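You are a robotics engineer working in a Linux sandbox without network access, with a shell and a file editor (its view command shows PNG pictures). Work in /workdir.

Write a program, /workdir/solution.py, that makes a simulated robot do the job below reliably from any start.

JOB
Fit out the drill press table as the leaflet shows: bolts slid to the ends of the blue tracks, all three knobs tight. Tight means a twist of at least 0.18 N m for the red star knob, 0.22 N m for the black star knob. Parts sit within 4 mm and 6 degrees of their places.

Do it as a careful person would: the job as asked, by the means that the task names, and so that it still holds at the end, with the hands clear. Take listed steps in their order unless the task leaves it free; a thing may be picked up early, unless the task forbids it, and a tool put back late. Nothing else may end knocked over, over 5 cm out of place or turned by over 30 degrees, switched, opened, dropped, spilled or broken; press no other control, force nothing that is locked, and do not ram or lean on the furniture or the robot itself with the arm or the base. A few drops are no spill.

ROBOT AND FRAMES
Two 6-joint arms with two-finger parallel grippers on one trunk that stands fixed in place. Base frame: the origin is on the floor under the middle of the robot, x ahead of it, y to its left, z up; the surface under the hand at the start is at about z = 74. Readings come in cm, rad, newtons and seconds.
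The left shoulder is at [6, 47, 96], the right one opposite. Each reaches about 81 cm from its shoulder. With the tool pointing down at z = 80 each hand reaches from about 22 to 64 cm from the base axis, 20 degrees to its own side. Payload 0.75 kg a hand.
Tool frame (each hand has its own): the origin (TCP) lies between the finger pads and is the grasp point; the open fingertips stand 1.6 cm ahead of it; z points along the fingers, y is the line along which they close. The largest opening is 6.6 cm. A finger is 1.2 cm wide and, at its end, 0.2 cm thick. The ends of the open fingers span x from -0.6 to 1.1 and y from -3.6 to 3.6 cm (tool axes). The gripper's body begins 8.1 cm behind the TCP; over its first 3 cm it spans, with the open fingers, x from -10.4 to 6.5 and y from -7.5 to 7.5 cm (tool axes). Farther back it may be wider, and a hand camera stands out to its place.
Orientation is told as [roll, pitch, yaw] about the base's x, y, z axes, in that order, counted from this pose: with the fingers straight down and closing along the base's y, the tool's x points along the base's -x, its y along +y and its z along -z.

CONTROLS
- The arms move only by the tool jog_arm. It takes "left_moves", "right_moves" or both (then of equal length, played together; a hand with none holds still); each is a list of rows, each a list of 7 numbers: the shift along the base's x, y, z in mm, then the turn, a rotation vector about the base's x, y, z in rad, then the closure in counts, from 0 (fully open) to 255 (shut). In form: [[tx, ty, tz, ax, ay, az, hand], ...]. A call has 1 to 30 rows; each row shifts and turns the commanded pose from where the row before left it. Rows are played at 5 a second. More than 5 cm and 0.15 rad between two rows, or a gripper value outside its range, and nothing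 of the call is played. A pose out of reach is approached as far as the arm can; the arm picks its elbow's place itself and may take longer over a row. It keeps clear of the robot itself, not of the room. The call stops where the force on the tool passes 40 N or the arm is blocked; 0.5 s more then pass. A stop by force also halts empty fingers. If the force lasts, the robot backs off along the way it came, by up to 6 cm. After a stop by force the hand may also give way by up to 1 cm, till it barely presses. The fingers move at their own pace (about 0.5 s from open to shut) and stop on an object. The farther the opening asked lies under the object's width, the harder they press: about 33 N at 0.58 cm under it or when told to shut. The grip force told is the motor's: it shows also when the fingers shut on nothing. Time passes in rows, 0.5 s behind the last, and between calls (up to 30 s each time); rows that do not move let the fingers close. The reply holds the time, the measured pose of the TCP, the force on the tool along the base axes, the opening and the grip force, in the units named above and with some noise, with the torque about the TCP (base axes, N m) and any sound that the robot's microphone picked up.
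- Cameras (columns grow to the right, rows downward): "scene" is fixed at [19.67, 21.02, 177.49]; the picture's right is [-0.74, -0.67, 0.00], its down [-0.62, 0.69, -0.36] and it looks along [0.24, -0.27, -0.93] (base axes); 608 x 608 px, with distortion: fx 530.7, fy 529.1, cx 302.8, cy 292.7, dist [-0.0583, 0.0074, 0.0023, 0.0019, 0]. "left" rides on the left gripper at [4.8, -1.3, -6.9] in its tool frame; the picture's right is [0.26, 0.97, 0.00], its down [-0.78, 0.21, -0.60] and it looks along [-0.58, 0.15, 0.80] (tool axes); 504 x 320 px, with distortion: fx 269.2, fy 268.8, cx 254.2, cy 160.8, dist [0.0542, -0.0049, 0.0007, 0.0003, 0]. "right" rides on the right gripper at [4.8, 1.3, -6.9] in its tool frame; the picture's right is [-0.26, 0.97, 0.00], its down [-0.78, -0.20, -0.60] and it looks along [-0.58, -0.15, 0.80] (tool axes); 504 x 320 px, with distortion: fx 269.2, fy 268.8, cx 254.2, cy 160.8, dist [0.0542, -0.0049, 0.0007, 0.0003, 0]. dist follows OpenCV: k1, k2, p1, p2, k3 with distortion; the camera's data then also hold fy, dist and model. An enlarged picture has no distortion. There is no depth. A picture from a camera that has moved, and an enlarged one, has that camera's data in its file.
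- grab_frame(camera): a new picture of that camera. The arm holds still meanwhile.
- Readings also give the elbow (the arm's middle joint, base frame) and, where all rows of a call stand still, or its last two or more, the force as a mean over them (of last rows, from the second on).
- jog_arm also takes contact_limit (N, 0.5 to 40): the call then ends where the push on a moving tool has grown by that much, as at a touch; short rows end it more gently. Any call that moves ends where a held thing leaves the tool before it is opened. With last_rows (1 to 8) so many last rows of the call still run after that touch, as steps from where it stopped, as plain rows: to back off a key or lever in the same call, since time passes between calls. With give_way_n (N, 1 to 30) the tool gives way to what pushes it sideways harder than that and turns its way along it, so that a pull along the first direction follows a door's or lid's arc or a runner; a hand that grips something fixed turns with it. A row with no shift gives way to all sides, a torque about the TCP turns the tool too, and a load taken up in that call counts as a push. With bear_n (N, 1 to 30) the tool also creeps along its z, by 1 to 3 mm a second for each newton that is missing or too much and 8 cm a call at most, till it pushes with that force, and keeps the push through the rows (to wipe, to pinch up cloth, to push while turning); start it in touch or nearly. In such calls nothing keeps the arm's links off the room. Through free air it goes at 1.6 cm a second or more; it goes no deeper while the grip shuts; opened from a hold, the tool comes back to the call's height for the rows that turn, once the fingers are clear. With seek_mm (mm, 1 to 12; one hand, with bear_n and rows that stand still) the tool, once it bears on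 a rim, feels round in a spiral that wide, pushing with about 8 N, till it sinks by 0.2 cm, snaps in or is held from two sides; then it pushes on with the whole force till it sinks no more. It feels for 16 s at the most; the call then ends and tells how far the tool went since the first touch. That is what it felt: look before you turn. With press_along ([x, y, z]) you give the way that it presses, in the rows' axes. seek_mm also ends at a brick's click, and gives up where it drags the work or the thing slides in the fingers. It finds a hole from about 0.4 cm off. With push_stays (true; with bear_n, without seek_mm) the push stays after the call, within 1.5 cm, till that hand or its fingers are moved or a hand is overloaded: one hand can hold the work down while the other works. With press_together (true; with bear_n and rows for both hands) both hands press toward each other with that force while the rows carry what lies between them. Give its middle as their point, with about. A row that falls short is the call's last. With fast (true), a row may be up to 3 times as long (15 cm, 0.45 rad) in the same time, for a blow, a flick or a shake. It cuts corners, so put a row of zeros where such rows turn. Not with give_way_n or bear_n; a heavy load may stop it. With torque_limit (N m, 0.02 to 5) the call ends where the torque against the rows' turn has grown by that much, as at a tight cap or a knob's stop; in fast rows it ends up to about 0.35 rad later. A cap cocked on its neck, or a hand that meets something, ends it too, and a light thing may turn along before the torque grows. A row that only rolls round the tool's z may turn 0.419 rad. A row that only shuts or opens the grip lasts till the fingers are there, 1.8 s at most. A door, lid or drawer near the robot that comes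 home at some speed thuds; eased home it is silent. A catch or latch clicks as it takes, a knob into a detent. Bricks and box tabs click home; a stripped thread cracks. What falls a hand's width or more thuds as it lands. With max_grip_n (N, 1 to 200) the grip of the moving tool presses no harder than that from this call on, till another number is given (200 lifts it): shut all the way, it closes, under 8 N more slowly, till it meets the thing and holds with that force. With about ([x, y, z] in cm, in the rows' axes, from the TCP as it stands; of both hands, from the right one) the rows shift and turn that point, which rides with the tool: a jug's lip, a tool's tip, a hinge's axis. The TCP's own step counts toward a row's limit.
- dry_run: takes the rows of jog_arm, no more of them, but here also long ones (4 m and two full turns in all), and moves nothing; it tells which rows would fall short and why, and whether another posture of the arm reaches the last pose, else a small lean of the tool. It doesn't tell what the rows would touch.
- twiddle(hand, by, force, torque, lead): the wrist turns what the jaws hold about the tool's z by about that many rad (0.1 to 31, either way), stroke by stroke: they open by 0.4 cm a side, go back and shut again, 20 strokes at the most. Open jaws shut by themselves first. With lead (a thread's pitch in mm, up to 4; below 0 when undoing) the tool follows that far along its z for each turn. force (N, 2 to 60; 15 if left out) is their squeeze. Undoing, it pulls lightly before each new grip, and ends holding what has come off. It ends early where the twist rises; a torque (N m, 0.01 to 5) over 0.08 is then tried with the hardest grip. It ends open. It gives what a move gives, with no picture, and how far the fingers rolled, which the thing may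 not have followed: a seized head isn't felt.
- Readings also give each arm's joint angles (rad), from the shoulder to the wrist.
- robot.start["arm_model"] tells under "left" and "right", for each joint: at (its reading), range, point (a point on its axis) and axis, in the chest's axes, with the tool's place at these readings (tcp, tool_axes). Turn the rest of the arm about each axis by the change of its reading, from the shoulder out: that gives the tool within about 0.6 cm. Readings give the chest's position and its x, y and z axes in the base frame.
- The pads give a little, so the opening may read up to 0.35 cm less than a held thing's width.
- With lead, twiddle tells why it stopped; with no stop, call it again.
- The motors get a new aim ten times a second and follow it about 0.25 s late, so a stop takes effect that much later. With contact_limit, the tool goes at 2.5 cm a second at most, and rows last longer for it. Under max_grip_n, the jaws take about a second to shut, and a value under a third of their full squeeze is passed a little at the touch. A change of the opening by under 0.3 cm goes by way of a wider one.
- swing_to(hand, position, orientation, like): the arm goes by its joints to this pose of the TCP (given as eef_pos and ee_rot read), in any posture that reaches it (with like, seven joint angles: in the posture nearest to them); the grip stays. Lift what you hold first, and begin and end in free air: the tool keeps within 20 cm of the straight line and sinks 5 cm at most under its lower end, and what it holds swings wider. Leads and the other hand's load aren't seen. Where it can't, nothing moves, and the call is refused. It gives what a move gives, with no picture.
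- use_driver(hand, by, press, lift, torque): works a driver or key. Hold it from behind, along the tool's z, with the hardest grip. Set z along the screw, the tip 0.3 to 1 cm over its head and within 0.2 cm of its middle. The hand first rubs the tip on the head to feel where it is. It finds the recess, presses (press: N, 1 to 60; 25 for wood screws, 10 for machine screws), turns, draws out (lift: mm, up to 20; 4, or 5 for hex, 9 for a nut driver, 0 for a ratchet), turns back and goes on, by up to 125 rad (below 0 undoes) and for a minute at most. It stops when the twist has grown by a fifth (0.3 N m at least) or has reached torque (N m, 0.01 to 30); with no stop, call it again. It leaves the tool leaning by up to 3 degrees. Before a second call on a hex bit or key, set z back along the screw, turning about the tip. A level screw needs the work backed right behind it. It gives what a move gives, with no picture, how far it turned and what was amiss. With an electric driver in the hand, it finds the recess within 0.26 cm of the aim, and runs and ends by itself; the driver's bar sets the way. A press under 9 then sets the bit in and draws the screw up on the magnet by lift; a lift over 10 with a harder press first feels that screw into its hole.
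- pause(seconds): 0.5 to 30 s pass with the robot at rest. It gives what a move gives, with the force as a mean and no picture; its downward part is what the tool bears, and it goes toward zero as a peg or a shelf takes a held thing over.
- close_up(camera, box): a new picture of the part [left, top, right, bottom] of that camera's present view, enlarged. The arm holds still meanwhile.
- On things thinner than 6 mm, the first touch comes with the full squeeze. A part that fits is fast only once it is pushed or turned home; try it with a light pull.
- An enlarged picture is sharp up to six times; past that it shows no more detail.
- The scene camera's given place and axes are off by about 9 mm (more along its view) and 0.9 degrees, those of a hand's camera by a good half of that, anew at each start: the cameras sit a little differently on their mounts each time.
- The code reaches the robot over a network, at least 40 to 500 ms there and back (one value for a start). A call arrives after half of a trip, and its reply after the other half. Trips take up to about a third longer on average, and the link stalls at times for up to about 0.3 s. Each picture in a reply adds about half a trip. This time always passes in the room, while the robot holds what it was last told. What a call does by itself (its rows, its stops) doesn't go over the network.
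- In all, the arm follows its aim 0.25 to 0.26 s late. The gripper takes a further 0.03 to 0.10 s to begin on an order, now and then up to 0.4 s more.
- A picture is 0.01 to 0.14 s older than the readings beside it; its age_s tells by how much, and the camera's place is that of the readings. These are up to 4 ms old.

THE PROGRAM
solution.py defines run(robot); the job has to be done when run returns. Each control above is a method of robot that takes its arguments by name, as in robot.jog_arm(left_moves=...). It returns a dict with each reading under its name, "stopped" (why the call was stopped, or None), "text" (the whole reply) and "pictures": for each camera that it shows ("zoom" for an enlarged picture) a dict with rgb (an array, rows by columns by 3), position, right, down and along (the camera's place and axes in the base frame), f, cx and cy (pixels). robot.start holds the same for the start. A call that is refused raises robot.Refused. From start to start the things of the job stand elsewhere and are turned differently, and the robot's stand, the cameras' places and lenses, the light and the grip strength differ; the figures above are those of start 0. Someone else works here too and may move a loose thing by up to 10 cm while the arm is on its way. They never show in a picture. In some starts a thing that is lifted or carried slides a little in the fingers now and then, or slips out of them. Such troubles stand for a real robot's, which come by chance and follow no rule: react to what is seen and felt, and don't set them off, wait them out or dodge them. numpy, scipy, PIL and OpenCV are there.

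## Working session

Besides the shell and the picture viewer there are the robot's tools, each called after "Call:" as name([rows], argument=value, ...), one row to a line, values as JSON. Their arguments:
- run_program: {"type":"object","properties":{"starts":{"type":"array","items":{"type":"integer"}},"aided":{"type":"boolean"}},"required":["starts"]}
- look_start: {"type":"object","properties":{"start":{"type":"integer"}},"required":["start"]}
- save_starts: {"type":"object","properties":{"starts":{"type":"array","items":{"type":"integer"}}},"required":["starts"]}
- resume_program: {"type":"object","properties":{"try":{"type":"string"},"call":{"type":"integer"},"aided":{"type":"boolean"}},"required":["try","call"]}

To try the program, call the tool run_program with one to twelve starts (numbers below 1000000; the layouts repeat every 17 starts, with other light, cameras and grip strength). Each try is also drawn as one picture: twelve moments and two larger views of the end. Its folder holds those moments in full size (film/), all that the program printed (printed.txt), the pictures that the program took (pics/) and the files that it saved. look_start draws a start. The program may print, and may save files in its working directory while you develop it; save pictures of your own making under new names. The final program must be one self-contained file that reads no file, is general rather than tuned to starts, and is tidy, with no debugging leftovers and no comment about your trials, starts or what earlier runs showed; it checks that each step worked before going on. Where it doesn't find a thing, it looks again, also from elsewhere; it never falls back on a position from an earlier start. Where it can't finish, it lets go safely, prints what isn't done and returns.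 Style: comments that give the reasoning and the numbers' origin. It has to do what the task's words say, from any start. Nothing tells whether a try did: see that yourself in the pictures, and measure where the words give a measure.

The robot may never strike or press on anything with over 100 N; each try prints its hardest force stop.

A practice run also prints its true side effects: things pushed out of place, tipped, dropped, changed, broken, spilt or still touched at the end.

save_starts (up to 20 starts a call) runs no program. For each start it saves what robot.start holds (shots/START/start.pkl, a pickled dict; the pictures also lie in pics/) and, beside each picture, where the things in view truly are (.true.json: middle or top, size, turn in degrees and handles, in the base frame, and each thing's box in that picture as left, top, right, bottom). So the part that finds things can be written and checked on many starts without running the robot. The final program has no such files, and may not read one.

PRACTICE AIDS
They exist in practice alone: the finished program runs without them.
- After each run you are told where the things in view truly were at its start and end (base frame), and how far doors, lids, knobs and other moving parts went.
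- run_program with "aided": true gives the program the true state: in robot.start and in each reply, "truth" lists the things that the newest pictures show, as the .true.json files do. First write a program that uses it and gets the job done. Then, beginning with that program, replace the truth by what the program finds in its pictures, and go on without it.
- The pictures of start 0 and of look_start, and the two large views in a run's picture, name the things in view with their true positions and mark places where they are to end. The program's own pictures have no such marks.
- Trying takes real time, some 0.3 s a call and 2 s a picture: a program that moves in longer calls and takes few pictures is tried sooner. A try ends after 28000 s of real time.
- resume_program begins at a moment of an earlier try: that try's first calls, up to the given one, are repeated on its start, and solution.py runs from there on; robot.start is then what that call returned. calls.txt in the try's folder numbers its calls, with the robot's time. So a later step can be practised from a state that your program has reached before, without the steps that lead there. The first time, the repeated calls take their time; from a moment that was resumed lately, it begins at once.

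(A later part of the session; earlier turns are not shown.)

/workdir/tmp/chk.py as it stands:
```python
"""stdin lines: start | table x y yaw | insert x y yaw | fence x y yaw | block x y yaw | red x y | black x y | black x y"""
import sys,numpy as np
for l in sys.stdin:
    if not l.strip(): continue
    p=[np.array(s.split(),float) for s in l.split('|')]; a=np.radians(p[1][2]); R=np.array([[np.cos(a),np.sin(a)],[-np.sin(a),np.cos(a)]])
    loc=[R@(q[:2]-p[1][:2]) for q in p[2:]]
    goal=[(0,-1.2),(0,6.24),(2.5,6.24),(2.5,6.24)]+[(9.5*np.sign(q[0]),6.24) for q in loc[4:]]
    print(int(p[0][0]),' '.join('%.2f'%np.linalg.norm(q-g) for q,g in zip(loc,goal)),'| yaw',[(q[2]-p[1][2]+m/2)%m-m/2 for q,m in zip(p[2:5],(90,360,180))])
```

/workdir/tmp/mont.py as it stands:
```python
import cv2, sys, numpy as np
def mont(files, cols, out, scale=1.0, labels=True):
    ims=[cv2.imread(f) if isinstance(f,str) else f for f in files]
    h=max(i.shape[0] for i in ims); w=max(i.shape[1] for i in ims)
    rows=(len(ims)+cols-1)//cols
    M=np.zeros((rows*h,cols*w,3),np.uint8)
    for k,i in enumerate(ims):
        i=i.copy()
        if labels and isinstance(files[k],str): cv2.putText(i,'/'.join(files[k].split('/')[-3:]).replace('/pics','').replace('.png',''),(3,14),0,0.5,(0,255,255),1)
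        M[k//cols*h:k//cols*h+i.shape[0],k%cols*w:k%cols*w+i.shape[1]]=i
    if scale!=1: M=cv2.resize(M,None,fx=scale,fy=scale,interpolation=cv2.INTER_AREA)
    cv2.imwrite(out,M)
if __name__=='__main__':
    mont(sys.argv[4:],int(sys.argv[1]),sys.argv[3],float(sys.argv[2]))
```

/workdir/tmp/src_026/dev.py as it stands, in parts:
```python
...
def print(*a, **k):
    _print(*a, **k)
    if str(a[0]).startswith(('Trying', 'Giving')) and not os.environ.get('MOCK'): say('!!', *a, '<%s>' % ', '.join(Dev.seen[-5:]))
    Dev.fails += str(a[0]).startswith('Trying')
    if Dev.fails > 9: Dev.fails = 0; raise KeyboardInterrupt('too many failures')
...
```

```bash
cd /workdir; python3 tmp/chk.py <<'E' | sed 's/np.float64//g'
714|33.3 -5.9 98|34.5 -5.8 98|27.1 -6.8 98|26.9 -4.4 -82|26.8 -4.3|25.9 2.6|28.5 -16.2
717|38.5 14.2 -110|37.4 14.7 -20|44.3 12.1 -109|43.5 9.7 71|43.5 9.7|41.1 3.2|47.5 21.1
719|37.0 -2.6 -93|35.9 -2.5 177|43.2 -2.9 -92|43.1 -5.3 88|43.1 -5.4|43.6 6.6|42.8 -12.4
721|37.2 -1.9 -94|36.0 -1.9 -3|43.5 -2.4 -94|43.2 -5.0 86|43.3 -4.9|42.8 -11.8|44.0 7.1
723|40.5 8.3 52|41.4 7.5 52|35.6 12.2 52|37.2 14.3 52|37.2 14.2|41.5 19.6|29.7 4.7
725|39.3 -10.7 -167|38.9 -9.5 -166|40.7 -16.7 -167|38.3 -17.2 13|38.2 -17.3|49.9 -14.5|31.4 -18.9
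726|38.8 -8.5 177|38.9 -7.3 177|38.4 -14.7 177|35.8 -14.6 -3|35.9 -14.6|47.9 -15.2|29.0 -14.1
727|38.1 -11.0 81|39.3 -11.2 -9|32.0 -10.1 81|32.4 -7.7 81|32.4 -7.6|33.5 -0.7|30.5 -19.4
728|37.9 -8.0 -177|37.8 -6.8 93|38.3 -14.2 -177|35.7 -14.4 3|35.8 -14.4|47.8 -13.6|28.8 -14.7
729|40.6 -10.0 -50|39.7 -10.9 -140|45.4 -6.0 -50|47.0 -8.0 130|47.0 -8.0|51.5 -13.3|39.2 1.3
730|39.6 -11.9 167|39.8 -10.8 -13|38.1 -18.1 167|35.6 -17.5 167|35.7 -17.5|29.0 -15.9|47.4 -20.2
E
python3 -c "
import numpy as np
a=np.radians(99);R=np.array([[np.cos(a),np.sin(a)],[-np.sin(a),np.cos(a)]])
print('716',[(R@(np.array(p)-(31.6,15.5))).round(2).tolist() for p in [(25.5,14.5),(25.2,17.0),(25.1,17.0),(24.0,23.9),(27.0,5.1)]])"
cmp solution.py runs/027_start730/solution.py && echo same; python3 tmp/mont.py 3 0.9 tmp/m522.png runs/027_start716/film/11*.png $(ls runs/027_start716/pics/*_left.png | tail -2) runs/027_start729/film/{07,08,11}*.png
```

```text
714 0.07 0.04 0.17 0.03 0.11 0.06 | yaw [(0.0), (0.0), (0.0)]
717 0.09 0.07 0.02 0.02 0.06 0.16 | yaw [(0.0), (1.0), (1.0)]
719 0.11 0.04 0.12 0.02 0.13 0.07 | yaw [(0.0), (1.0), (1.0)]
721 0.08 0.10 0.18 0.09 0.04 0.10 | yaw [(1.0), (0.0), (0.0)]
723 0.08 0.06 0.20 0.12 0.07 0.06 | yaw [(0.0), (0.0), (0.0)]
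725 0.13 0.08 0.15 0.08 0.16 0.05 | yaw [(1.0), (0.0), (0.0)]
726 0.04 0.08 0.18 0.08 0.07 0.13 | yaw [(0.0), (0.0), (0.0)]
727 0.02 0.10 0.16 0.09 0.10 0.05 | yaw [(0.0), (0.0), (0.0)]
728 0.04 0.08 0.05 0.08 0.16 0.07 | yaw [(0.0), (0.0), (0.0)]
729 0.13 0.02 0.10 0.10 0.04 0.07 | yaw [(0.0), (0.0), (0.0)]
730 0.10 0.15 0.18 0.10 0.08 0.10 | yaw [(0.0), (0.0), (0.0)]
716 [[-0.03, 6.18], [2.48, 6.09], [2.5, 6.19], [9.49, 6.19], [-9.55, 6.17]]
same
```

View /workdir/tmp/m522.png

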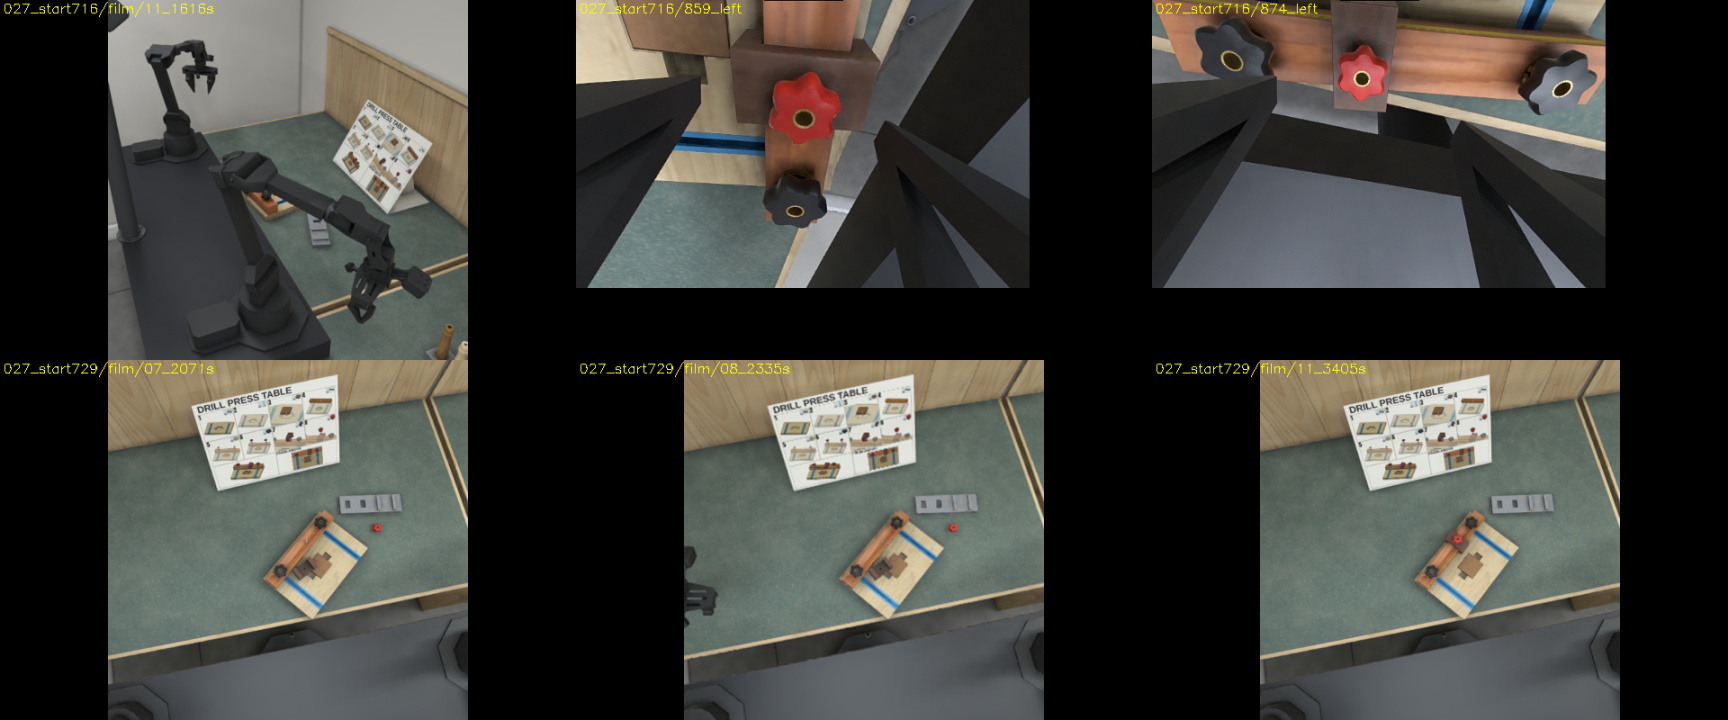

